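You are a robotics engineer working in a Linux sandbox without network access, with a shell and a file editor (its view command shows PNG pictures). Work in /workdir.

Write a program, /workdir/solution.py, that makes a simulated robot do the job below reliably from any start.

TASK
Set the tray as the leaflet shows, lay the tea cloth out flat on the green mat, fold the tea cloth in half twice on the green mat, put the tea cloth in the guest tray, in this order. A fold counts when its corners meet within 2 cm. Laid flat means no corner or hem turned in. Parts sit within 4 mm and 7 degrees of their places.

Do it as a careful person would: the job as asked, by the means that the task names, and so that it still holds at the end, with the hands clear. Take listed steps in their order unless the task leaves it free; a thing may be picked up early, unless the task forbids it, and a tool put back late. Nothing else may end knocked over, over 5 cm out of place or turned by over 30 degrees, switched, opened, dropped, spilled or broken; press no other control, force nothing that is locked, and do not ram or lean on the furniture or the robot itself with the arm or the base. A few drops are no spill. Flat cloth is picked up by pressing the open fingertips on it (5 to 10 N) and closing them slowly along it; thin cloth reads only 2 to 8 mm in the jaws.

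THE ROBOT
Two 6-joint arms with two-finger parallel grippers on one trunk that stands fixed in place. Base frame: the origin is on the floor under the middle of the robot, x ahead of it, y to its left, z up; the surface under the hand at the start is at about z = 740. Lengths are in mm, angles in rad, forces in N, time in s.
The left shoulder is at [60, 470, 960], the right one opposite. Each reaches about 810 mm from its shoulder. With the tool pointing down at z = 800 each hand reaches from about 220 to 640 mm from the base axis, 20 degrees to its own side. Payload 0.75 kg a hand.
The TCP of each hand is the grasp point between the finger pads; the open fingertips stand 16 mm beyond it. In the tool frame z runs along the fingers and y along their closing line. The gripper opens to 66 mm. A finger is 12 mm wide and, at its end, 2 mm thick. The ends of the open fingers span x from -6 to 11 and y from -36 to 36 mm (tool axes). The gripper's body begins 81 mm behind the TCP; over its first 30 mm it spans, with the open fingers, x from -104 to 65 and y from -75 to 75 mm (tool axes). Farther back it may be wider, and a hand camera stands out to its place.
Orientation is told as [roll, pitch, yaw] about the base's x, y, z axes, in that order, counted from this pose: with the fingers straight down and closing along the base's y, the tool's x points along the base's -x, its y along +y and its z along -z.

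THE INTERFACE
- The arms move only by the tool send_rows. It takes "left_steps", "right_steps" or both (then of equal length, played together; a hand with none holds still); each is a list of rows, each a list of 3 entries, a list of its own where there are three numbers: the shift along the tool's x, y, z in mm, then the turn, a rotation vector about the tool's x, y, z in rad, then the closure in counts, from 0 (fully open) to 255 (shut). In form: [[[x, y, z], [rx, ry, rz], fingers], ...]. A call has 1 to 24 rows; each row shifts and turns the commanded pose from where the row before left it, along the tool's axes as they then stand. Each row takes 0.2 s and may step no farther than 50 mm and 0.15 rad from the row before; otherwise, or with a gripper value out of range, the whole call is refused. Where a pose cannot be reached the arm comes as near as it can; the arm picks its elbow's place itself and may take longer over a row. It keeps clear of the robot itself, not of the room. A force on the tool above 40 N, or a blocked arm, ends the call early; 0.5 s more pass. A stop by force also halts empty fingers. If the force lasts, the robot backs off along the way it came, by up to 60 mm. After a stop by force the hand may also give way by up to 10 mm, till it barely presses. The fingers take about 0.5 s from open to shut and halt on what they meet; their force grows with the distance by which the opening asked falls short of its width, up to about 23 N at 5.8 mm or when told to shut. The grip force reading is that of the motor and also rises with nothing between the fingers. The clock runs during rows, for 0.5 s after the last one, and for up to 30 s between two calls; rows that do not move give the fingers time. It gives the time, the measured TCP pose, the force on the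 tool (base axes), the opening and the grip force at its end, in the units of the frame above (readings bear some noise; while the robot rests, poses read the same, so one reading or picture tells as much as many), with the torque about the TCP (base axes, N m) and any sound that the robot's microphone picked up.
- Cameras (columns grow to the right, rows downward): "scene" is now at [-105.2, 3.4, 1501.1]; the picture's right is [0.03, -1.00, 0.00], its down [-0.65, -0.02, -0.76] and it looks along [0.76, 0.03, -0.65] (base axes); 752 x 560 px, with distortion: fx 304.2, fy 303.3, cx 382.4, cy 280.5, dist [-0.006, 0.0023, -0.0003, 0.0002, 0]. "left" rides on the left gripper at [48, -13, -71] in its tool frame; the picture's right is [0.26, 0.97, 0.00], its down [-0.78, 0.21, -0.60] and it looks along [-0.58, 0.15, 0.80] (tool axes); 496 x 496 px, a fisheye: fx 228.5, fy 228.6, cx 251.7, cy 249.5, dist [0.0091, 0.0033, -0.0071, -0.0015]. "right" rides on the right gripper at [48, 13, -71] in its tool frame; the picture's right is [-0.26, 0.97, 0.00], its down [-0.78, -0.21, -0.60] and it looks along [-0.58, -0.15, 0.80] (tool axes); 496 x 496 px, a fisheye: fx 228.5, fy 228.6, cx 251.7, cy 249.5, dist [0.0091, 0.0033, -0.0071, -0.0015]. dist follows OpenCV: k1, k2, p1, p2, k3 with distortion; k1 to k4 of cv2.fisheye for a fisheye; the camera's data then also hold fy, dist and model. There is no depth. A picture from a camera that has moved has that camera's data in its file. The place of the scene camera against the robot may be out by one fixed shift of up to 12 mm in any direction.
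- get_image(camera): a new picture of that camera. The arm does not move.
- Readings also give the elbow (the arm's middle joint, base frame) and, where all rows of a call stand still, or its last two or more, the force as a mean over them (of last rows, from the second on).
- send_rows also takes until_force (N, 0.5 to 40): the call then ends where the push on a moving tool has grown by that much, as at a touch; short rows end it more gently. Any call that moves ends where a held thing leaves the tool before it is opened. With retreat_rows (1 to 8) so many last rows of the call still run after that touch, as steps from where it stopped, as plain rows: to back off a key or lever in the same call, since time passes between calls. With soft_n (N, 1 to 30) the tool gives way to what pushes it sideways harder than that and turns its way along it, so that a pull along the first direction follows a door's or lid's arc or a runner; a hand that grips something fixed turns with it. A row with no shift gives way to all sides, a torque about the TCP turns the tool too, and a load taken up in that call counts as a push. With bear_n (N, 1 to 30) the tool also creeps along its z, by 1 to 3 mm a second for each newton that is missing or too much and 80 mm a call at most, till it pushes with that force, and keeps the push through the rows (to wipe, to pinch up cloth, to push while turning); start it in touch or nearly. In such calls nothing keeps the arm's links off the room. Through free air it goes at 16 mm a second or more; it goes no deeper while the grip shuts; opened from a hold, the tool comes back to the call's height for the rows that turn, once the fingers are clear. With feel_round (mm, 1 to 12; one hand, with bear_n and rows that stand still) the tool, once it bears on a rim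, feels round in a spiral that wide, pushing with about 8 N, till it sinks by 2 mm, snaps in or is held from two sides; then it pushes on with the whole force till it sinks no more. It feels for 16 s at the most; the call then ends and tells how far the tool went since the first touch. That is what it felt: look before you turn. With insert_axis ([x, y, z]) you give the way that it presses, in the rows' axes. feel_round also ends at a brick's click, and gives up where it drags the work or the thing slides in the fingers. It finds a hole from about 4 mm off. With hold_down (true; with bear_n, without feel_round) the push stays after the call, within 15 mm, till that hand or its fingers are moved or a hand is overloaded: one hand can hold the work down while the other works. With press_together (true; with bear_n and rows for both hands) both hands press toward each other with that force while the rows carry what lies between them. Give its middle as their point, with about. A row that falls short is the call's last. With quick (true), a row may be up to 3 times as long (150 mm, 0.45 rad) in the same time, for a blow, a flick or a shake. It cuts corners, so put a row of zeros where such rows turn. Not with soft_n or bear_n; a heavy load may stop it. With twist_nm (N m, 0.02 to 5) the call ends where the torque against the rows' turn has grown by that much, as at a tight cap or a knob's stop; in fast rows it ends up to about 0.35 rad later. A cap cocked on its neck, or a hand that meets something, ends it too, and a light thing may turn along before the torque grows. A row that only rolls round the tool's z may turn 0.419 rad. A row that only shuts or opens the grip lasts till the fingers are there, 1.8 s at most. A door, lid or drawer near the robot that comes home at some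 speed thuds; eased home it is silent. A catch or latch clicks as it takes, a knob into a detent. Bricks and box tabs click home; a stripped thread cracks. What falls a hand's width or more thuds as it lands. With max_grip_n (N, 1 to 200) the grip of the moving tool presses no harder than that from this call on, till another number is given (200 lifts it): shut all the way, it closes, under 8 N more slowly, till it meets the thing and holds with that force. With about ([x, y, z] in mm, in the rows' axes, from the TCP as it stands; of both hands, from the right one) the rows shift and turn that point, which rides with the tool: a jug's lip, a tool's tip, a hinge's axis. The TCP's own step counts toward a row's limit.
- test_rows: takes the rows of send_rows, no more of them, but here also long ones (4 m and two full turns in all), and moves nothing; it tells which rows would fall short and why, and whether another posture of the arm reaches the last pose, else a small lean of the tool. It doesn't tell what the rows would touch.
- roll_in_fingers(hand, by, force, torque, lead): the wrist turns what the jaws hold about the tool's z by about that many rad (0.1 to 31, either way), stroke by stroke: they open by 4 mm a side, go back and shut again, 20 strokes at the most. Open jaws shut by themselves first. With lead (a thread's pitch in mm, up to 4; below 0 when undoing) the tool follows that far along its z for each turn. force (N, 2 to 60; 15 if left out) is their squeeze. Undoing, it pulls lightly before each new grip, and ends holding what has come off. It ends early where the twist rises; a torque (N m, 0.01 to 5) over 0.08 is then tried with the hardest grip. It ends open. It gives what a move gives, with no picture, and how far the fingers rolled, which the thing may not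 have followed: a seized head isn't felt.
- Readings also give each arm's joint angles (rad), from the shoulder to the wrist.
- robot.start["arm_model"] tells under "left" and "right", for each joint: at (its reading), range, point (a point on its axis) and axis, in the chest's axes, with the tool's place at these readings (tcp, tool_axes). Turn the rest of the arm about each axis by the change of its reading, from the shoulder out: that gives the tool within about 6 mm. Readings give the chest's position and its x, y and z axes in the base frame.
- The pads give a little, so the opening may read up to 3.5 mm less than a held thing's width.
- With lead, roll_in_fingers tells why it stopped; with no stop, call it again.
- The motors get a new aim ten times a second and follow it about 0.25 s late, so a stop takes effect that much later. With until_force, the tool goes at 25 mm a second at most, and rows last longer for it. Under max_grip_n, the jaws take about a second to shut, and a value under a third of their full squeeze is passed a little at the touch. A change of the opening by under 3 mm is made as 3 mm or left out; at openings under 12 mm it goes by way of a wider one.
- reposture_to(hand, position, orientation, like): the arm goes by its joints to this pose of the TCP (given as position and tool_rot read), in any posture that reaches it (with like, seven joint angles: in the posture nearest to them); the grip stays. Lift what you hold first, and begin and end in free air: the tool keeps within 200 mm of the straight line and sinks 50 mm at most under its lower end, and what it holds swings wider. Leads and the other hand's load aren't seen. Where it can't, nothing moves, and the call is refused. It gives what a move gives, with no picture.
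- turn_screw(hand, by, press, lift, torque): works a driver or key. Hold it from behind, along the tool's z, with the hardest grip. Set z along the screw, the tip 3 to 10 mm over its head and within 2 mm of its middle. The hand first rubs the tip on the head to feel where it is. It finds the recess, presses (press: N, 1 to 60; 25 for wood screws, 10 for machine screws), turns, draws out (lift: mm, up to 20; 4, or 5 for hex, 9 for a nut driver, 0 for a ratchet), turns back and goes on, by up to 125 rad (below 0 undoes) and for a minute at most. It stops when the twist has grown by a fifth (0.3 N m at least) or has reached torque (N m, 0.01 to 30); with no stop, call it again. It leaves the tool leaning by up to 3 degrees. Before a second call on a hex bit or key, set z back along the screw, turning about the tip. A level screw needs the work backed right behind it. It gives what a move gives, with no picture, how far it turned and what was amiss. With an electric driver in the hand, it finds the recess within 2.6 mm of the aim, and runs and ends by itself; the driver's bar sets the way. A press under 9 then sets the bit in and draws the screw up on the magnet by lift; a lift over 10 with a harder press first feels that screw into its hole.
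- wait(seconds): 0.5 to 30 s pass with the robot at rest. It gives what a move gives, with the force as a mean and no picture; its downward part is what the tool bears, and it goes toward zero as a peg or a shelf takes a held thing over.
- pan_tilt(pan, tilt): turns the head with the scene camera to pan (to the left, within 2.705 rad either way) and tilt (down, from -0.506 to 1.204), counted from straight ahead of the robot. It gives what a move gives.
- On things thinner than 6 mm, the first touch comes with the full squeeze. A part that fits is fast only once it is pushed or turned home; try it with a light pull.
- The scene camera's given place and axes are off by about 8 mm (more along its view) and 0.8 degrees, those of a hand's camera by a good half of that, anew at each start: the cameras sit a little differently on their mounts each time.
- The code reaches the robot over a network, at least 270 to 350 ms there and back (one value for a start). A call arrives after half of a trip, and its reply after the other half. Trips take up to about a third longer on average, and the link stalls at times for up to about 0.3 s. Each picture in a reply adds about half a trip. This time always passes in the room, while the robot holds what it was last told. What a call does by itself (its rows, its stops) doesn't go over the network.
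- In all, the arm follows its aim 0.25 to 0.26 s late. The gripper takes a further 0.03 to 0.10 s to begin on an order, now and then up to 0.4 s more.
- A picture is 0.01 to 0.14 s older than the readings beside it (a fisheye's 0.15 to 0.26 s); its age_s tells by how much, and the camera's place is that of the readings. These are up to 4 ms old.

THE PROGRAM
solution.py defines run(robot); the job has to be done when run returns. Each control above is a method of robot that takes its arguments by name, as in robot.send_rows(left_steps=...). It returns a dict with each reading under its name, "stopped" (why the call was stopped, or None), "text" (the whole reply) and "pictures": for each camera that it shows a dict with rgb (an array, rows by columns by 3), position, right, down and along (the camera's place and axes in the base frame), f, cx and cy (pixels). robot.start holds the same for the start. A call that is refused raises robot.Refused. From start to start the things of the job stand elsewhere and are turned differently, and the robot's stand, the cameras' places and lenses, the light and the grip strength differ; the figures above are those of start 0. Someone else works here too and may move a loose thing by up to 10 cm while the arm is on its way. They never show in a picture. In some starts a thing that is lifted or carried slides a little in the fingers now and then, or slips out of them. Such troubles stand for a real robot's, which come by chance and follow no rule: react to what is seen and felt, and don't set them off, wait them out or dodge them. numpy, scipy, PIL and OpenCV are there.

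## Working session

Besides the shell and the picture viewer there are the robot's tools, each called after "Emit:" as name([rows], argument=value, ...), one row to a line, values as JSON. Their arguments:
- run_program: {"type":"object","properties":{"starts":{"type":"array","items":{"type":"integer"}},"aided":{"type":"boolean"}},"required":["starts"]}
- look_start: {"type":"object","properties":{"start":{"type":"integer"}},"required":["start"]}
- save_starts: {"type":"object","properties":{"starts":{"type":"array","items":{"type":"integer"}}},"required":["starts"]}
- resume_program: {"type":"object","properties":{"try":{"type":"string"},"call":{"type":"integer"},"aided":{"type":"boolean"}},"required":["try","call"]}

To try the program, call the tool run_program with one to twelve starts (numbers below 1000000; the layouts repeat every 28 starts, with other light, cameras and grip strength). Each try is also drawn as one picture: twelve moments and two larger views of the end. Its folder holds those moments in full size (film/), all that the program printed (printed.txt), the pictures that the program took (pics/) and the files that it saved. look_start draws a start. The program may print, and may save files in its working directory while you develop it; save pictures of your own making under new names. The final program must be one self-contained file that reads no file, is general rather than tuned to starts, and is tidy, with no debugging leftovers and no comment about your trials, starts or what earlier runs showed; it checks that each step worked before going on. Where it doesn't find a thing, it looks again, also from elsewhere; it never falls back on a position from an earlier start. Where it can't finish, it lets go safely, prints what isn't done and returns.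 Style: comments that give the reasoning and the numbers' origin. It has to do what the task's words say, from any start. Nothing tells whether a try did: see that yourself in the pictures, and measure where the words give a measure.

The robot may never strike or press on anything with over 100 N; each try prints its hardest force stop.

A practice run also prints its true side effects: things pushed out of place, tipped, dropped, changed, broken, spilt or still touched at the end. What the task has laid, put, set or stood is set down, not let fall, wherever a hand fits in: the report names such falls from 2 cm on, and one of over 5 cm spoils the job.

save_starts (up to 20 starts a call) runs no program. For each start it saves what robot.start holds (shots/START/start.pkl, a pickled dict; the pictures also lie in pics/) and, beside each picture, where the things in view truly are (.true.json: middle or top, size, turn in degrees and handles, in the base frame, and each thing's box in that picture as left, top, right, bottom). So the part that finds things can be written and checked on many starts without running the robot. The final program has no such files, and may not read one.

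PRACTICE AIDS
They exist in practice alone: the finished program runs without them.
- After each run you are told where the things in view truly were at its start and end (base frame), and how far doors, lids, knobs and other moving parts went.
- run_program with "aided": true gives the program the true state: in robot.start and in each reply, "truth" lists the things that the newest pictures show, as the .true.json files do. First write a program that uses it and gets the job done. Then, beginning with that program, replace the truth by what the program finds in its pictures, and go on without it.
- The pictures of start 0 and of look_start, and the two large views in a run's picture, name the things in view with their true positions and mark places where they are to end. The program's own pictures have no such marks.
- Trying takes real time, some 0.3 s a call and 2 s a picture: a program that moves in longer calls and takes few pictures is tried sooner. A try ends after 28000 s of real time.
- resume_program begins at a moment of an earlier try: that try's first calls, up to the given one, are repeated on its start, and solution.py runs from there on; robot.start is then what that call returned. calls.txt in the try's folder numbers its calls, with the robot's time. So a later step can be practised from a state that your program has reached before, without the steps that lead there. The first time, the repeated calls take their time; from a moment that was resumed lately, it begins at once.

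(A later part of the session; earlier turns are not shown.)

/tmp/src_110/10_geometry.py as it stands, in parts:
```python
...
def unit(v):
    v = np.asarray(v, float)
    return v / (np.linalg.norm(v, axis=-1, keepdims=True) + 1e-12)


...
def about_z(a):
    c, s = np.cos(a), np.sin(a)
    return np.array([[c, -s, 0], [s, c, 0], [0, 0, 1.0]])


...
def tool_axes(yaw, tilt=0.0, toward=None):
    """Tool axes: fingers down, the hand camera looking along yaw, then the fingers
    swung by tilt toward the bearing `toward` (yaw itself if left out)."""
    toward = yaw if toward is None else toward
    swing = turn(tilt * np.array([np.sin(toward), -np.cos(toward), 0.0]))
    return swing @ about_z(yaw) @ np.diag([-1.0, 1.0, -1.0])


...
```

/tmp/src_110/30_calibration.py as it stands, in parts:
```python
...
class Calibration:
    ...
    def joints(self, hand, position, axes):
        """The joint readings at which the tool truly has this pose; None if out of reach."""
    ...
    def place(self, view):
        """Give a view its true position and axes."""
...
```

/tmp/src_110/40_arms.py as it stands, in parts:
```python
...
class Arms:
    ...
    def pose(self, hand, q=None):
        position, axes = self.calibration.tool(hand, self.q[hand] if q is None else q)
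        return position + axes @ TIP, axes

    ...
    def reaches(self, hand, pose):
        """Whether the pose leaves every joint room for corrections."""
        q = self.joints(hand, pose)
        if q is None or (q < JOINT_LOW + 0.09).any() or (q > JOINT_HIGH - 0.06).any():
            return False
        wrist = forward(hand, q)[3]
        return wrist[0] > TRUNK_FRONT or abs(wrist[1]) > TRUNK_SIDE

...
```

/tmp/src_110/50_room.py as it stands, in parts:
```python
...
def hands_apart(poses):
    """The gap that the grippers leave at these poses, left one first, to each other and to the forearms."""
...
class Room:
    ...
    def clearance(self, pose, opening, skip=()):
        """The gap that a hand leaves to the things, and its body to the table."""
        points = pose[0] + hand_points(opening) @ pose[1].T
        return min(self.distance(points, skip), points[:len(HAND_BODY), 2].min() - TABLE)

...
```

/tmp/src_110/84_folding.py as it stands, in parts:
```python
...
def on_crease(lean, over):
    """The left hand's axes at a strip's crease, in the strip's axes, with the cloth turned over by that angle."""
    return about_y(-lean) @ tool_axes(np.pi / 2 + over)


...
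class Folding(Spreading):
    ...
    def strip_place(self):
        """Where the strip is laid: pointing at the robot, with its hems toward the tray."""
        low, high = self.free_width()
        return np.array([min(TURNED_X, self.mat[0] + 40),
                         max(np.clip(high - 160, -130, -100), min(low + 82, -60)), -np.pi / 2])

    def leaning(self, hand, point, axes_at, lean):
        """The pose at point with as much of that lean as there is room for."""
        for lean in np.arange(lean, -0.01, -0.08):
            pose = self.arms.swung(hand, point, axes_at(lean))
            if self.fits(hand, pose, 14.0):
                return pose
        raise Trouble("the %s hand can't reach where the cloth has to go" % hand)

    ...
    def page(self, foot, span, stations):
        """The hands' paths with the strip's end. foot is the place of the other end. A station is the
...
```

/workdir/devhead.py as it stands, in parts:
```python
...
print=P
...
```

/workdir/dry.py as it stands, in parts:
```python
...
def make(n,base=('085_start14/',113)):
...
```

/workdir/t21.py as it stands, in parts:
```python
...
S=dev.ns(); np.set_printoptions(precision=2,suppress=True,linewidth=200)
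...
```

```bash
cd /workdir && cat > t57.py <<'E'
from dry import *
J=make(1); a=J.arms; f=tray=None
left=(np.array([371.,-94,852]),None); place=J.strip_place(); print(place)
ax=S.about_z(place[2]); left=J.leaning('left',left[0],lambda lean:ax@S.on_crease(lean,.2),1.0)
tip=np.array([338.,-167,744]); n0=S.unit([0,-.84,.54]); e0=S.unit([0,.54,.84]); G=tip+19*S.unit(left[0]-[17,0,0]-tip)+[18,0,0]
for tilt in (.6,.7,.8):
  for psi in (.0,.25,.5,.75):
    o=[]
    for roll in (0,.5,.8,1.1,1.5):
        R=S.tool_axes(psi,tilt)@S.about_z(roll)
        if R[2,1]>0: R=S.tool_axes(psi,tilt)@S.about_z(-roll)   # left finger (tool +y) lower
        m=-R[:,1]; fdir=R[:,2]; fp=fdir-(fdir@n0)/(1+m@n0)*(m+n0); sl=np.arctan2(fp@e0,fp[0])
        w=56; Lo=G+np.array([0,12,-13])*np.sin(min(roll*1.5,1.57))-m*w/2*(roll==0); pose=(Lo+m*w/2,R); back=(pose[0]-[38,0,0],R); shut=(G,R)
        o.append('r%.1f sl%+.2f b%2.0f cl%3.0f/%3.0f ap%3.0f %s'%(roll,sl,np.degrees(np.arccos(m@n0)),J.room.clearance(back,w),J.room.clearance(shut,0),min(S.hands_apart([left,p]) for p in(pose,shut,back)),'ok' if a.reaches('right',pose) and a.reaches('right',back) else 'NO'))
    print(tilt,psi,' | '.join(o))
for n in (1,9,2,15,7):
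  J=make(n); a=J.arms; p=J.strip_place()
  for sl in (.5,.3,.15,0,-.2):
    S.SLANT=sl; S.HEMS_INSET=60.; foot=np.array([max(450,J.mat[0]-25)+12,p[1]-3,-1.55]); s=np.array([0.0,0.22,0.44,0.6,0.78,0.89,1.0])*np.pi/2; Rr=np.array([116,114,111,108,110,116,123])
    st=np.r_[[(270,80,.5),(187,110,.9),(182,145,1.3)],np.c_[145-Rr*np.sin(s),10+(Rr-10)*np.cos(s),np.pi/2+s]]
    try:
        P=J.page(foot,104,st); print(n,sl,[int(S.hands_apart(x)) for x in zip(P['left'],P['right'])],np.round([np.arccos(-r[1][2,2]) for r in P['right']],2),np.round([a.joints('right',r)[5] for r in P['right']],1))
    except S.Trouble as t: print(n,sl,t)
E
python3 t57.py
```

```text
[ 475.   -100.     -1.57]
0.6 0.0 r0.0 sl-0.97 b33 cl 26/ 43 ap 18 ok | r0.5 sl-0.85 b28 cl 20/ 38 ap -4 ok | r0.8 sl-0.78 b36 cl 23/ 37 ap-10 ok | r1.1 sl-0.70 b49 cl 29/ 39 ap -9 ok | r1.5 sl-0.58 b69 cl 36/ 42 ap-15 ok
0.6 0.25 r0.0 sl-0.90 b35 cl 23/ 43 ap 27 ok | r0.5 sl-0.74 b39 cl 25/ 38 ap  0 ok | r0.8 sl-0.64 b48 cl 32/ 37 ap -3 ok | r1.1 sl-0.54 b61 cl 36/ 41 ap  3 ok | r1.5 sl-0.37 b79 cl 32/ 42 ap -5 ok
0.6 0.5 r0.0 sl-0.82 b42 cl 26/ 43 ap 25 NO | r0.5 sl-0.62 b51 cl 37/ 40 ap  7 NO | r0.8 sl-0.49 b60 cl 38/ 43 ap -1 NO | r1.1 sl-0.35 b72 cl 40/ 41 ap 15 NO | r1.5 sl-0.12 b89 cl 32/ 38 ap -9 NO
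0.6 0.75 r0.0 sl-0.74 b52 cl 29/ 43 ap 23 NO | r0.5 sl-0.49 b63 cl 39/ 40 ap 12 NO | r0.8 sl-0.33 b72 cl 42/ 43 ap 11 NO | r1.1 sl-0.14 b83 cl 42/ 41 ap 15 NO | r1.5 sl+0.17 b97 cl 18/ 30 ap -6 NO
0.7 0.0 r0.0 sl-0.87 b33 cl 16/ 34 ap 24 ok | r0.5 sl-0.76 b25 cl  8/ 23 ap  3 ok | r0.8 sl-0.70 b33 cl 12/ 21 ap  0 ok | r1.1 sl-0.63 b46 cl 18/ 23 ap -2 ok | r1.5 sl-0.52 b66 cl 29/ 31 ap -7 ok
0.7 0.25 r0.0 sl-0.80 b35 cl 16/ 32 ap 33 ok | r0.5 sl-0.65 b36 cl 15/ 24 ap 12 ok | r0.8 sl-0.55 b45 cl 21/ 26 ap  5 ok | r1.1 sl-0.45 b57 cl 26/ 29 ap 12 ok | r1.5 sl-0.30 b76 cl 25/ 31 ap -3 ok
0.7 0.5 r0.0 sl-0.72 b42 cl 16/ 33 ap 34 ok | r0.5 sl-0.53 b48 cl 22/ 30 ap 21 ok | r0.8 sl-0.40 b57 cl 27/ 33 ap 12 ok | r1.1 sl-0.26 b68 cl 32/ 29 ap 22 ok | r1.5 sl-0.04 b85 cl 23/ 28 ap  0 ok
0.7 0.75 r0.0 sl-0.64 b52 cl 19/ 34 ap 37 NO | r0.5 sl-0.39 b60 cl 30/ 30 ap 27 NO | r0.8 sl-0.23 b69 cl 34/ 33 ap 24 NO | r1.1 sl-0.04 b79 cl 32/ 29 ap 23 NO | r1.5 sl+0.25 b93 cl 10/ 21 ap  5 NO
0.8 0.0 r0.0 sl-0.77 b33 cl  1/ 23 ap 31 NO | r0.5 sl-0.67 b22 cl -1/ 13 ap 15 NO | r0.8 sl-0.61 b30 cl  2/ 11 ap  9 NO | r1.1 sl-0.55 b43 cl  8/ 13 ap  4 ok | r1.5 sl-0.45 b63 cl 18/ 19 ap -2 ok
0.8 0.25 r0.0 sl-0.70 b35 cl  1/ 18 ap 41 NO | r0.5 sl-0.55 b34 cl  6/ 14 ap 26 ok | r0.8 sl-0.47 b42 cl  6/ 17 ap 18 ok | r1.1 sl-0.37 b54 cl 11/ 18 ap 18 ok | r1.5 sl-0.23 b73 cl 15/ 19 ap  6 ok
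0.8 0.5 r0.0 sl-0.62 b42 cl  1/ 23 ap 46 NO | r0.5 sl-0.43 b46 cl  8/ 20 ap 35 ok | r0.8 sl-0.31 b54 cl 17/ 20 ap 28 ok | r1.1 sl-0.18 b65 cl 23/ 18 ap 31 ok | r1.5 sl+0.03 b81 cl 13/ 19 ap 13 ok
0.8 0.75 r0.0 sl-0.54 b52 cl 12/ 25 ap 52 NO | r0.5 sl-0.29 b58 cl 21/ 20 ap 42 NO | r0.8 sl-0.13 b65 cl 25/ 23 ap 40 NO | r1.1 sl+0.04 b74 cl 23/ 18 ap 30 NO | r1.5 sl+0.32 b88 cl  3/ 14 ap 18 NO
1 0.5 the left hand can't reach where the cloth has to go
1 0.3 the left hand can't reach where the cloth has to go
1 0.15 the left hand can't reach where the cloth has to go
1 0 the left hand can't reach where the cloth has to go
1 -0.2 the left hand can't reach where the cloth has to go
9 0.5 the left hand can't reach where the cloth has to go
9 0.3 the left hand can't reach where the cloth has to go
9 0.15 the left hand can't reach where the cloth has to go
9 0 the left hand can't reach where the cloth has to go
9 -0.2 the left hand can't reach where the cloth has to go
2 0.5 the left hand can't reach where the cloth has to go
2 0.3 the left hand can't reach where the cloth has to go
2 0.15 the left hand can't reach where the cloth has to go
2 0 the left hand can't reach where the cloth has to go
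2 -0.2 the left hand can't reach where the cloth has to go
15 0.5 the left hand can't reach where the cloth has to go
15 0.3 the left hand can't reach where the cloth has to go
15 0.15 the left hand can't reach where the cloth has to go
15 0 the left hand can't reach where the cloth has to go
15 -0.2 the left hand can't reach where the cloth has to go
7 0.5 [41, 84, 98, 100, 96, 83, 75, 65, 65, 75] [0.36 0.44 0.49 0.5  0.48 0.43 0.43 0.5  0.6  0.66] [-0.8 -1.5 -1.4 -1.5 -1.3 -1.1 -1.  -0.8 -0.8 -0.9]
7 0.3 [12, 58, 68, 76, 66, 57, 52, 43, 45, 59] [0.25 0.29 0.29 0.3  0.29 0.29 0.33 0.46 0.55 0.59] [-0.4 -1.  -1.  -1.1 -1.  -1.  -0.9 -0.9 -0.9 -1. ]
7 0.15 [-5, 38, 45, 52, 44, 37, 34, 28, 35, 50] [0.24 0.19 0.15 0.15 0.15 0.2  0.28 0.44 0.5  0.52] [-0.3 -0.7 -0.8 -0.9 -0.9 -1.  -1.  -1.  -1.  -1.1]
7 0 [-18, 17, 22, 28, 21, 17, 15, 13, 24, 36] [0.29 0.15 0.05 0.   0.06 0.16 0.26 0.43 0.43 0.46] [-0.1 -0.5 -0.7 -0.8 -0.9 -0.9 -1.  -1.  -1.1 -1.2]
7 -0.2 [-21, -6, -5, -2, -6, -5, -4, -2, 4, 15] [0.38 0.22 0.2  0.2  0.2  0.23 0.3  0.39 0.38 0.38] [ 0.  -0.3 -0.5 -0.6 -0.8 -1.  -1.1 -1.1 -1.2 -1.3]
```

```bash
cd /workdir && wc -l src/*.py && cat src/80_cloth.py src/82_spreading.py
```

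```text
   155 src/10_geometry.py
   162 src/20_pictures.py
   194 src/30_calibration.py
   327 src/40_arms.py
   121 src/50_room.py
   126 src/60_seeing_parts.py
   323 src/65_setting.py
   137 src/70_seeing_cloth.py
   264 src/80_cloth.py
   278 src/82_spreading.py
   243 src/84_folding.py
   116 src/86_cloth.py
  2446 total


# ------------------------------------------------------ handling the cloth

PINCH_FORCE = 7.0       # N on the open fingertips; the task says 5 to 10
CORNER_GRIP = 42.0      # openings to pinch from: narrow at a corner, to gather little,
WIDE_GRIP = 58.0        # and wide where it is crumpled, so that all layers buckle
CORNER_TILT = 0.3       # keeps the grippers' bodies apart at the two ends of a hem
# How a hanging strip comes down taut while its foot stays put, from a catenary that
# friction just holds: the hand's way ahead and its height, as shares of the length.
LAYING = np.array([[0, 1.05], [0.17, 0.93], [0.35, 0.82], [0.52, 0.69], [0.68, 0.54], [0.8, 0.41],
                   [0.88, 0.29], [0.94, 0.18], [0.98, 0.08], [1, 0]])


def rising(start, end):
    """Stations from one to another, up first and across later."""
    shares = np.arange(1, 7)[:, None] / 6
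    return start + shares ** np.array([1.5, 1.5, 0.8, 1.5, 1.5])[:len(start)] * (end - start)


def laying(start, end, length):
    """Stations that lay down what hangs by that length. What the way has beyond the length
    is used up early: brushing over the mat turns the hem backward, so that it can't tuck in."""
    way = norm((end - start)[:2])
    brushed = np.minimum(np.linspace(0, 2.2, len(LAYING)), 1) * max(way - length, 0)
    ahead = LAYING[:, 0] * length + brushed
    stations = start + (ahead / ahead[-1])[:, None] * (end - start)
    stations[:, 2] = end[2] + LAYING[:, 1] * length
    return stations


def upper(axes):
    """The way from a leaning hand's middle to its upper finger; nil if both are level."""
    return axes[:, 1] * np.clip(axes[2, 1] / 0.4, -1, 1)


class Pair:
    """Both hands as they hold one line of the cloth. A station is that line's middle (x, y, z),
    its bearing from the right hand to the left, and its length."""

    def __init__(self, arms, room, poses, upright=False):
        self.arms, self.room = arms, room
        left, right = (poses[hand][0] for hand in HANDS)
        self.start = np.r_[(left + right) / 2, bearing(left - right), norm((left - right)[:2])]
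        self.axes = {hand: tool_axes(yaw_of(axes), CORNER_TILT) if upright else axes
                     for hand, (_, axes) in poses.items()}

    def station(self, xy, z, turned=0.0):
        return np.r_[xy, z, self.start[3] + turned, self.start[4]]

    def paths(self, stations, leans=0.0):
        """The hands' poses at the stations, leaning back by so much; None if they can't reach or would meet."""
        paths = {hand: [] for hand in HANDS}
        for (x, y, z, angle, span), lean in zip(stations, np.broadcast_to(leans, len(stations))):
            swing = turn(-lean * at(heading(angle), 0.0)) @ about_z(angle - self.start[3])
            poses = [self.arms.swung(hand, at([x, y] + SIDE[hand] * span / 2 * heading(angle), z),
                                     swing @ self.axes[hand]) for hand in HANDS]
            if not all(poses) or hands_apart(poses) < 0 or min(self.room.clearance(pose, 0.0) for pose in poses) < 3:
                return None
            for hand, pose in zip(HANDS, poses):
                paths[hand].append(pose)
        return paths

    def go(self, stations, speed, leans=0.0, **options):
        paths = self.paths(stations, leans)
        if paths is None:
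            raise Trouble("the hands can't reach where the cloth has to go")
        self.arms.move(paths, speed, **options)


class ClothHands:
    """Looking at the cloth, pinching it, stroking it and letting it go."""

    def __init__(self, arms, room):
        self.arms, self.room = arms, room
        self.mat, self.tray = arms.calibration.value["mat"], arms.calibration.value["tray"]

    def survey(self):
        """The cloth's outline from the scene camera, with the hands out of the way."""
        self.arms.park()
        scene = self.arms.look("scene")
        self.room.find_leaflet(scene, self.mat)
        self.room.find_basket(scene, self.tray)
        shape = Shape.seen(scene, self.mat[:2], (560, 1300))
        if shape is None:
            raise Trouble("the tea cloth is not to be seen")
        return shape

    def free_width(self):
        """The stretch of y over which the mat is free of the basket."""
        ys = self.mat[1] + np.arange(-200.0, 201.0, 2.0)
        xs = self.mat[0] + np.arange(-170.0, 171.0, 20.0)
        free = self.room.beside("basket", np.stack(np.meshgrid(xs, ys), -1)).min(1) > 0
        return ys[0], ys[np.argmin(np.r_[free, False]) - 1]

    def margin(self, points):
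        """How far points lie inside the mat and off the basket."""
        return min((MAT_SIZE / 2 - abs(local(self.mat, points))).min(), self.room.beside("basket", points).min())

    def fits(self, hand, pose, opening):
        return pose is not None and self.arms.reaches(hand, pose) and self.room.clearance(pose, opening) > 2

    def come_over(self, poses, opening):
        """To low poses; from afar by way of a height that clears all on the table."""
        paths = {}
        for hand, (point, axes) in poses.items():
            above = None
            if norm((self.arms.pose(hand)[0] - point)[:2]) > 100:
                above = self.arms.swung(hand, at(point + [0, 50 * SIDE[hand], 0], max(point[2], 880.0)), axes)
            paths[hand] = [above or (point, axes), (point, axes)]
        self.arms.move(paths, opening=opening)

    def close_up(self, poses, height, size):
        """Hover over the poses and outline the cloth there with each hand's own camera."""
        self.come_over({hand: self.arms.swung(hand, point + height * UP, axes) or (point + 45 * UP, axes)
                        for hand, (point, axes) in poses.items()}, FULL_OPEN)
        self.arms.grip(poses, [FULL_OPEN])
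        return {hand: Shape.seen(self.arms.look(hand), point, size, point[2], size / 400, 1000)
                for hand, (point, _) in poses.items()}

    def touching(self, hand, xy, yaw, opening, liked=0.0):
        """Both fingertips on the cloth round xy, closing across yaw, and tilted as near to `liked` as
        reach and room allow. The tilt is about the closing line, so that both fingers press alike."""
        floor = TRAY_FLOOR if self.room.beside("tray", xy) < 0 else TABLE
        for tilt in sorted(np.arange(-0.32, 0.86, 0.04), key=lambda tilt: abs(tilt - liked)):
            axes = tool_axes(yaw, tilt)
            # Tilted, a fingertip stands on its corner, 5 mm from its middle.
            point = at(xy, floor) - axes @ np.array([5.0, 0, 0.9]) * np.clip(tilt / 0.15, -1, 1)
            if self.arms.reaches(hand, (point, axes)) and self.arms.joints(hand, (point + 45 * UP, axes)) is not None \
                    and self.room.clearance((point, axes), opening, ["tray"] * (floor > TABLE)) > 4:
                return point, axes
        return None

    def corner_pose(self, hand, shape, corner, yaw, opening=CORNER_GRIP):
        """The pinch nearest to a corner that has both fingertips well on the cloth, or None.
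        A pinch far from the tip would crumple it, so a narrow corner is first tried astride."""
        across = left_of(heading(yaw)) * (opening / 2 + 1)
        line = corner.tip + np.arange(-10, 11, 2)[:, None] * left_of(corner.inward)
        for inset in np.arange(22.0, 37.0 if opening == CORNER_GRIP else 80.0, 2.0):
            spots = line + inset * corner.inward
            margins = np.minimum(shape.depth(spots + across), shape.depth(spots - across))
            if margins.max() > 5.5:
                return self.touching(hand, spots[margins.argmax()], yaw, opening, CORNER_TILT)
        spots = line + 24 * corner.inward
        if opening == CORNER_GRIP and abs(heading(yaw) @ corner.inward) > 0.65:
            return self.touching(hand, spots[shape.depth(spots).argmax()], yaw, opening, CORNER_TILT)
        return None

    def corner_poses(self, hand, shape, corner):
        """The best few pinches. Closing across the corner leaves the least crease; other ways
        serve where reach or room forbid that."""
        poses = []
        for twist in (0.0, 0.4, -0.4, 0.8, -0.8, np.pi / 2):
            for flip in (0.0, np.pi):
                pose = len(poses) < 5 and self.corner_pose(hand, shape, corner, bearing(corner.inward) + twist + flip)
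                poses += [pose] if pose else []
        return poses

    def bear_down(self, poses, force):
        """From just above, press the fingertips on the cloth. Returns each aim's height over its pose."""
        self.arms.move({hand: (point - 2 * UP, axes) for hand, (point, axes) in poses.items()}, SLOW, free=False)
        return {hand: raised - 2 for hand, raised in self.arms.press(poses, force).items()}

    def pinch(self, poses, opening, lift=20.0, within=np.inf):
        """Press the open fingertips on the cloth, close slowly and lift a little. Returns the hands
        that got nothing. within is how far off the hands may come down along their closing lines."""
        arms, aimed = self.arms, poses
        self.come_over({hand: (point + 30 * UP, axes) for hand, (point, axes) in poses.items()}, opening)
        for last in (False, False, True):
            self.bear_down(aimed, PINCH_FORCE)
            off = {hand: (arms.pose(hand)[0] - point) @ axes[:, 1] for hand, (point, axes) in poses.items()}
            aimed = {hand: (point - off[hand] * axes[:, 1], axes) for hand, (point, axes) in aimed.items() if abs(off[hand]) > within}
            if last or not aimed:
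                break
            arms.move({hand: (arms.pose(hand)[0] + 4 * UP, axes) for hand, (_, axes) in aimed.items()}, SLOW)
            arms.move({hand: (point + 30 * UP, axes) for hand, (point, axes) in aimed.items()}, 14)
        # Under 12 mm the jaws go by way of a wider opening, so the last step is one jump.
        arms.glide(poses, np.linspace(opening, 14, 9)[1:])
        arms.grip(poses, [0, 0])
        arms.move({hand: (point + lift * UP, axes) for hand, (point, axes) in poses.items()}, SLOW)
        return [hand for hand in poses if not arms.holds(hand)]

    def pinch_corners(self, corners, poses):
        """Pinch {hand: corner} at about these poses, each placed anew by a close look.
        Returns how far from the tips the hands hold."""
        insets = {}
        for opening in (CORNER_GRIP, WIDE_GRIP):
            for hand, near in self.close_up(poses, 70.0, 180.0).items():
                # A corner that stands up shows elsewhere from here than from the scene camera.
                on_cloth = near is not None and near.depth(poses[hand][0][:2]) > 0
                found = near and (near.nearest(corners[hand].tip, 25 if on_cloth else 45) or corners[hand])
                pose = found and self.corner_pose(hand, near, found, yaw_of(poses[hand][1]), opening)
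                if not pose and not on_cloth:
                    raise Trouble("a corner of the tea cloth is not where it was")
                pose = pose or poses[hand]
                poses, insets[hand] = {**poses, hand: pose}, norm(pose[0][:2] - found.tip)
            poses = {hand: poses[hand] for hand in self.pinch(poses, opening)}
            if not poses:
                return insets
        raise Trouble("a corner of the tea cloth could not be pinched")

    def unpinch(self, hands, opening):
        """The pinch backwards: pressing while the fingers open irons its crease out."""
        poses = {}
        for hand in hands:
            point, axes = self.arms.pose(hand)
            poses[hand] = self.touching(hand, point[:2], yaw_of(axes), opening, CORNER_TILT)
        pressing = {hand: pose for hand, pose in poses.items() if pose}
        if pressing and hands_apart([pressing.get(hand) or self.arms.pose(hand) for hand in HANDS]) > 2:
            self.bear_down(pressing, PINCH_FORCE - 1)
        self.arms.glide(hands, np.r_[np.linspace(14, opening, 6), opening, opening])
        self.back_off(hands)

    def let_go(self, hands):
        self.arms.grip(hands, [32.0])
        self.back_off(hands)

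    def slip_off(self, hands):
        """Leaning hands let go: the lower finger stays while the jaws open, then slides out from under."""
        poses = {hand: self.arms.pose(hand) for hand in hands}
        poses = {hand: (point + 7 * upper(axes), axes) for hand, (point, axes) in poses.items()}
        self.arms.move(poses, 4, opening=14.0)
        self.arms.grip(hands, [14.0])
        # They right themselves as they back away, or the wrists would meet the trunk.
        paths = {hand: [self.arms.swung(hand, point + rise * UP - back * unit(at(axes[:, 2], 0.0)),
                                        turn(righted * unit(np.cross(UP, axes[:, 2]))) @ axes)
                        for back, rise, righted in ((20, 16, 0.12), (33, 48, 0.25), (36, 95, 0.3))]
                 for hand, (point, axes) in poses.items()}
        for legs, opening in ((slice(0, 1), 14.0), (slice(1, 3), (14.0, 60.0))):
            self.arms.move({hand: [pose for pose in path[legs] if pose] for hand, path in paths.items() if any(path[legs])},
                           SLOW, opening)

    def back_off(self, hands):
        try:
            self.arms.shift(hands, lambda axes: (12 * UP, 20 * UP - 50 * axes[:, 2]), 14)
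        except Crowded:
            self.arms.shift(hands, lambda axes: (25 * UP,), 14)

    def stroking(self, hand, points):
        """The ways to hold a hand with shut fingers on its way through these points, the plainest first."""
        outward = bearing(np.mean(points, 0) - SHOULDER[hand][:2])
        farthest = max(points, key=lambda xy: norm(xy - SHOULDER[hand][:2]))
        for twist, tilt in ((0.0, 0.0), (0.0, 0.5), (0.6, 0.3), (-0.6, 0.3), (1.2, 0.2), (-1.2, 0.2)):
            pose = self.touching(hand, farthest, outward + twist, 0.0, tilt)
            tilt = pose and np.arcsin(pose[1][:2, 2] @ heading(outward + twist))
            path = pose and [self.touching(hand, xy, outward + twist, 0.0, tilt) for xy in points]
            if path and all(path):
                yield path

    def stroke(self, lines):
        """Press shut fingertips on the cloth and slide them through lines[hand]: the cloth clings
        to them more than to the mat. Returns whether there was room for that."""
        choices = product(*(self.stroking(hand, points) for hand, points in lines.items()))
        paths = next((dict(zip(lines, paths)) for paths in choices
                      if len(paths) == 1 or min(map(hands_apart, zip(*paths))) > 8), None)
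        if paths is None:
            return False
        starts = {hand: path[0] for hand, path in paths.items()}
        self.come_over({hand: (point + 35 * UP, axes) for hand, (point, axes) in starts.items()}, 0.0)
< truncated lines 274-314 >
... tea cloth would not lie flat")

    def recover(self, trouble):
        """After a slip or a stop: set down what is still held, and free the hands."""
        print("trying again:", trouble)
        poses = {hand: self.arms.pose(hand) for hand in HANDS if self.arms.holds(hand)}
        if len(poses) == 2 or any(point[2] > TABLE + 60 for point, _ in poses.values()):
            with suppress(Trouble):
                self.set_down(poses)
        with suppress(Trouble):
            self.let_go(HANDS)

    def set_down(self, poses):
        """Lower what the hands hold as far as there is room, drawing it toward the mat's middle."""
        middle = np.mean([point for point, _ in poses.values()], 0)
        aside = np.array([self.mat[0] - 60, np.mean(self.free_width())]) - middle[:2]
        for height in np.arange(TABLE + 14, middle[2], 15.0):
            for share in (1.0, 0.5, 0.0):
                low = {hand: self.arms.swung(hand, at(point[:2] + share * aside, height),
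                                             tool_axes(yaw_of(axes), CORNER_TILT), most=0.8)
                       for hand, (point, axes) in poses.items()}
                if all(self.fits(hand, pose, 32.0) for hand, pose in low.items()):
                    with suppress(Crowded):
                        return self.arms.move(low, 14)

    @staticmethod
    def repeats(tried, points):
        """How often these spots have been tried already."""
        return sum(np.shape(old) == np.shape(points) and norm(old - points).max() < 20 for old in tried)

    # ---- onto the mat

    def out_of_basket(self, shape, tried):
        """Draw the cloth onto the mat by the smoother of its two corners on that side."""
        hand = "left"
        over = self.arms.reaching(hand, at(shape.place[:2], BASKET_FLOOR + 5))
        shape = over and self.close_up({hand: over}, 190.0, 340.0)[hand]
        if shape is None:
            raise Trouble("the tea cloth was not found in its basket")
        options = []
        box = rectangle(shape.place, shape.size)
        for corner, before, after in zip(box, np.roll(box, 1, 0), np.roll(box, -1, 0)):
            inward = unit(unit(before - corner) + unit(after - corner))
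            spot = corner + 57 * inward
            # Blue hardly tells the stripes from the ground, so its changes are the shadows of folds.
            patch = corner + 45 * inward + np.mgrid[-12:13:2, -12:13:2].reshape(2, -1).T
            rough = np.log(shape.view.colours(at(patch, shape.z))[:, 2] + 5).std()
            # Facing outward, the hand can tilt toward the mat later.
            pose = at(spot, BASKET_FLOOR), tool_axes(bearing(-inward))
            if self.arms.reaches(hand, pose):
                options.append((rough + (inward[1] < 0) + 2 * self.repeats(tried, spot), pose, inward))
        if not options:
            raise Trouble("the basket is out of reach")
        _, pose, inward = min(options, key=lambda option: option[0])
        tried.append(pose[0][:2])
        if self.pinch({hand: pose}, WIDE_GRIP - 4, lift=45.0):
            raise Trouble("the tea cloth could not be pinched in its basket")
        self.drag(hand, self.mat[:2] + [-20, -20], inward)

    def make_room(self, shape):
        """An empty basket that stands on the mat, and leaves the hands no room beside the cloth,
        is nudged aside from within: once, and by 35 mm only. Returns whether it was."""
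        if self.nudged or np.ptp(self.free_width()) > CLOTH + 65:
            return False
        place = self.room.things["basket"][0]
        way = left_of(heading(wrap(place[2], np.pi / 2)))
        line = place[:2] + np.arange(150.0)[:, None] * way
        # Wall and finger together take up 15 mm.
        touch = line[np.argmax(self.room.beside("basket", line) > 0)] - 15 * way
        start, end = (self.arms.reaching("left", at(touch + ahead * way, TABLE + 16), 0.0) for ahead in (-25, 35))
        if not start or not end or shape.depth(start[0][:2]) > -15:
            return False
        self.nudged = True
        self.come_over({"left": (start[0] + 50 * UP, start[1])}, 0.0)
        self.arms.move({"left": [start, end, (end[0] - at(12 * way, 0.0), end[1])]}, 6)
        self.back_off(["left"])
        return True

    def drag(self, hand, goal, inward):
        """Draw a held corner to goal, or as far as the hand reaches, with the cloth trailing."""
        point, axes = self.arms.pose(hand)
        way = goal - point[:2]
        axes = tool_axes(yaw_of(axes) + np.clip(wrap(bearing(-way) - bearing(inward)), -1.2, 1.2))
        for share in np.arange(1, 0.1, -0.05):
            end = point[:2] + share * way
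            path = [self.arms.swung(hand, at(xy, z), axes)
                    for xy, z in ((end - 0.3 * share * way, max(point[2], TABLE + 15)), (end, TABLE + 12))]
            if all(path) and self.touching(hand, end, yaw_of(axes), 50.0):
                self.arms.move({hand: path}, 12)
                return self.unpinch([hand], 50.0)
        raise Trouble("there is no room to draw the tea cloth out")

    def draw_out(self, shape, tried, from_basket):
        """Draw the cloth by one corner: away from the basket, or else toward the mat's far or near side."""
        options = []
        for corner in shape.corners:
            if from_basket:
                goal = self.mat[:2] + [40, -165]
            else:
                goal = np.array([self.mat[0] + 150 * np.sign(self.mat[0] - shape.place[0]), np.mean(self.free_width())])
            for hand in HANDS:
                for pose in self.corner_poses(hand, shape, corner)[:1]:
                    behind = (shape.place[:2] - corner.tip) @ unit(goal - shape.place[:2])
                    cost = behind + 40 * corner.angle + 0.3 * norm(goal - SHOULDER[hand][:2])
                    options.append((cost + 100 * self.repeats(tried, corner.tip), hand, corner, pose, goal))
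        if not options:
            raise Trouble("no corner of the tea cloth is within reach")
        _, hand, corner, pose, goal = min(options, key=lambda option: option[0])
        tried.append(corner.tip)
        self.pinch_corners({hand: corner}, {hand: pose})
        self.drag(hand, goal, corner.inward)

    # ---- opening it by its own weight

    def best_pair(self, shape, tried, held, hems_only):
        """The two corners most likely to be the ends of one hem, by hand; the pinches there;
        whether the cloth then trails away from the robot; and whether a hem was seen."""
        options = []
        for first in shape.corners:
            for second in shape.corners:
                line = first.tip - second.tip
                # Going counter-clockwise from first to second, the bulk of the cloth lies to the left.
                if norm(line) < 140 or (shape.outline.mean(0) - first.tip) @ left_of(line) > 0:
                    continue
                hem = shape.hem(first, second)
                # The weights are log odds, fitted to pictures of crumpled cloth with known corners.
                merit = sum(0.8 * abs(c.striped) + 1.6 * (c.angle < 1.75) - 0.7 * (c.angle > 2) for c in (first, second))
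                merit += 0.7 * hem - max(norm(line) - CLOTH, 0) / 20
                # On a cloth that lies nearly open, a short side ends in a tuck: that has to hang free.
                merit -= max(CLOTH - 10 - norm(line), 0) / (12 if shape.area > 0.72 * CLOTH ** 2 else 100)
                merit -= max(Shape.STEP * len(shape.edge(first, second)) - CLOTH - 20, 0) / 17
                # Weight opens only the folds that run across the hang, so the next hem is another.
                merit -= 2.5 * all(any(norm(c.tip - spot) < 75 for spot in held) for c in (first, second))
                merit -= 1.5 * self.repeats(tried, np.array([first.tip, second.tip]))
                for away in (True, False):
                    across = unit(line)[1] * (1 if away else -1)
                    if across > -0.3 and (hem or not hems_only):
                        options.append((merit + 0.5 * away + 0.2 * across, first, second, away, hem))
        for _, first, second, away, hem in sorted(options, key=lambda option: -option[0])[:12]:
            corners = dict(zip(HANDS, (first, second) if away else (second, first)))
            lefts, rights = (self.corner_poses(hand, shape, corners[hand]) for hand in HANDS)
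            for i, j in sorted(np.ndindex(len(lefts), len(rights)), key=sum):
                poses = {"left": lefts[i], "right": rights[j]}
                if hands_apart([lefts[i], rights[j]]) > 15 \
                        and self.hanging_route(Pair(self.arms, self.room, poses, upright=True), away, hem):
                    tried.append(np.array([first.tip, second.tip]))
                    return corners, poses, away, hem
        return None

    def hanging_route(self, pair, away, hem, squared=1.0):
        """The stations up into the air and those down onto the mat, or None if out of reach.
        squared is the share of the turn that would bring the hem in line with the mat. The cloth
        is laid the way round that it was picked up; otherwise the held hem tucks in."""
        low, high = self.free_width()
        y = np.clip(0.0, *sorted([min(low + 185, (low + high) / 2), max(high - 185, (low + high) / 2)]))
        turned = squared * wrap(np.pi / 2 - pair.start[3])
        # The pinches sit 27 mm from the hem and gather 40 mm more; an unknown hold may hang longer.
        length = CLOTH - 67 if hem else CLOTH - 30
        middle, way = np.array([self.mat[0], y]), heading(pair.start[3] + turned - np.pi / 2) * (1 if away else -1)
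        end = pair.station(middle - 130 * way, TABLE + 12, turned)
        for ahead in np.arange(190.0, 90.0, -15.0):
            start = pair.station(middle + ahead * way, TABLE + length + 60, turned)
            up = rising(pair.start, np.r_[(start[:2] + end[:2]) / 2, start[2:]])
            down = np.r_[[start], laying(start, end, length)]
            clear = self.room.beside("leaflet", start[:2] + np.array([[0, -150], [0, 150]])).min() > 15
            if clear and pair.paths(np.r_[up, down]):
                return up, down
        return None

    def hang_and_lay(self, corners, poses, away, hem):
        """Lift the cloth by two corners, so that it falls open, and lay it down again. Returns where they lie."""
        insets = self.pinch_corners(corners, poses)
        pair = Pair(self.arms, self.room, {hand: self.arms.pose(hand) for hand in HANDS}, upright=True)
        route = next(filter(None, (self.hanging_route(pair, away, hem, squared) for squared in (1.0, 0.8, 0.6))), None)
        if route is None:
            raise Trouble("the tea cloth can't be lifted from where it is held")
        up, down = route
        pair.go(up, STEADY)
        # Each pinch has gathered the hem as far as its inner fingertip.
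        taut = CLOTH - (sum(insets.values()) + CORNER_GRIP) / np.sqrt(2) if hem else 340.0
        for span in np.arange(taut, pair.start[4] + 5, -15.0):
            if pair.paths([np.r_[station[:4], span] for station in np.r_[up[-1:], down]]):
                pair.go([np.r_[up[-1, :4], span]], 5, until_force=7.0)
                down[:, 4] = np.clip(norm(self.arms.pose("left")[0] - self.arms.pose("right")[0]), pair.start[4], span)
                break
        pair.go(down[:2], 14)
        self.arms.grip(HANDS, [0] * 4)      # the swinging dies away
        pair.go(down[2:], 12)
        spots = [self.arms.pose(hand)[0][:2] for hand in HANDS]
        self.unpinch(HANDS, 50.0)
        return spots

    # ---- smoothing

    def goal_of(self, tips):
        """The place nearest to the present one at which the whole square is on the mat."""
        place = square_place(tips)
        low, high = self.free_width()
        most = np.clip((high - low - CLOTH - 16) / CLOTH, 0.0, 0.12)
        yaw = self.mat[2] + np.clip(place[2] - self.mat[2], -most, most)
        half = CLOTH / 2 * (1 + abs(yaw - self.mat[2])) + 14
        room = max(MAT_SIZE[0] / 2 - half, 0), max((high - low) / 2 - half, 0)
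        middle = np.array([self.mat[0], (low + high) / 2])
        return np.r_[middle + np.clip(place[:2] - middle, np.negative(room), room), yaw]

    def lack_of(self, shape, corners):
        """Below 1 if the cloth lies flat on the mat. Flat, the outline measures 97 % of the
        square, and its tips come within 8 mm of the square's; a turned-in hem takes 7 % or more."""
        tips = np.array([corner.tip for corner in corners])
        askew = norm(tips - rectangle(square_place(tips), (CLOTH, CLOTH))).max()
        astray = norm(rectangle(square_place(tips), (CLOTH, CLOTH)) - rectangle(self.goal_of(tips), (CLOTH, CLOTH))).max()
        blunt = max(corner.blunt for corner in corners)
        return max(askew / 8, astray / 11, (0.975 - shape.area / CLOTH ** 2) / 0.025, (blunt - 4) / 5)

    def smooth(self, shape, corners):
        """Stroke two spots on the outline outward to where they belong. Returns whether that could be done."""
        tips = np.array([corner.tip for corner in corners])
        goal = self.goal_of(tips)
        shift = goal[:2] - tips.mean(0)
        outward = unit(rectangle(goal, (1, 1)) - goal[:2])
        ways = rectangle(goal, (CLOTH, CLOTH)) - tips
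        # Cloth can be pulled but not pushed, and the soft joints give 4 mm.
        ways += outward * (4 + np.maximum(-(ways * outward).sum(1, keepdims=True), 0))
        starts = np.array([shape.inside(tip, -way, 20.0) for tip, way in zip(tips, outward)])
        options = []
        for left, right in ((3, 1), (2, 0), (3, 0), (2, 1)):
            diagonal = abs(left - right) == 2
            merit = norm(ways[[left, right]]).sum() * (1 if diagonal else 0.7)
            options.append((merit, {"left": (starts[left], ways[left]), "right": (starts[right], ways[right])}))
        for across in heading(square_place(tips)[2] + np.array([0, np.pi / 2])):
            # A ripple that runs out at two sides draws them in; it is pulled out where that shows most.
            ends = min(shape.chords(across), key=lambda ends: norm(ends[1] - ends[0]))
            lack = CLOTH - 3 - norm(ends[1] - ends[0])
            pulls = [(end - 20 * s * across, s * (lack / 2 + 4) * across) for end, s in zip(ends, (-1, 1))]
            options += [(lack + 4, dict(zip(HANDS, order))) for order in (pulls[::-1], pulls)]
        if norm(shift) > 20:
            # It has to move as a whole: by the middle of the hem that goes ahead.
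            middles = (tips + np.roll(tips, -1, 0)) / 2
            middle = middles[np.argmax(middles @ shift)]
            start = shape.inside(middle, unit(tips.mean(0) - middle), 20.0)
            options += [(3 * norm(shift) + SIDE[hand] * start[1] / 100, {hand: (start, 1.1 * shift)}) for hand in HANDS]
        return any(self.stroke({hand: [start, start + way] for hand, (start, way) in strokes.items()})
                   for _, strokes in sorted(options, key=lambda option: -option[0]))
```

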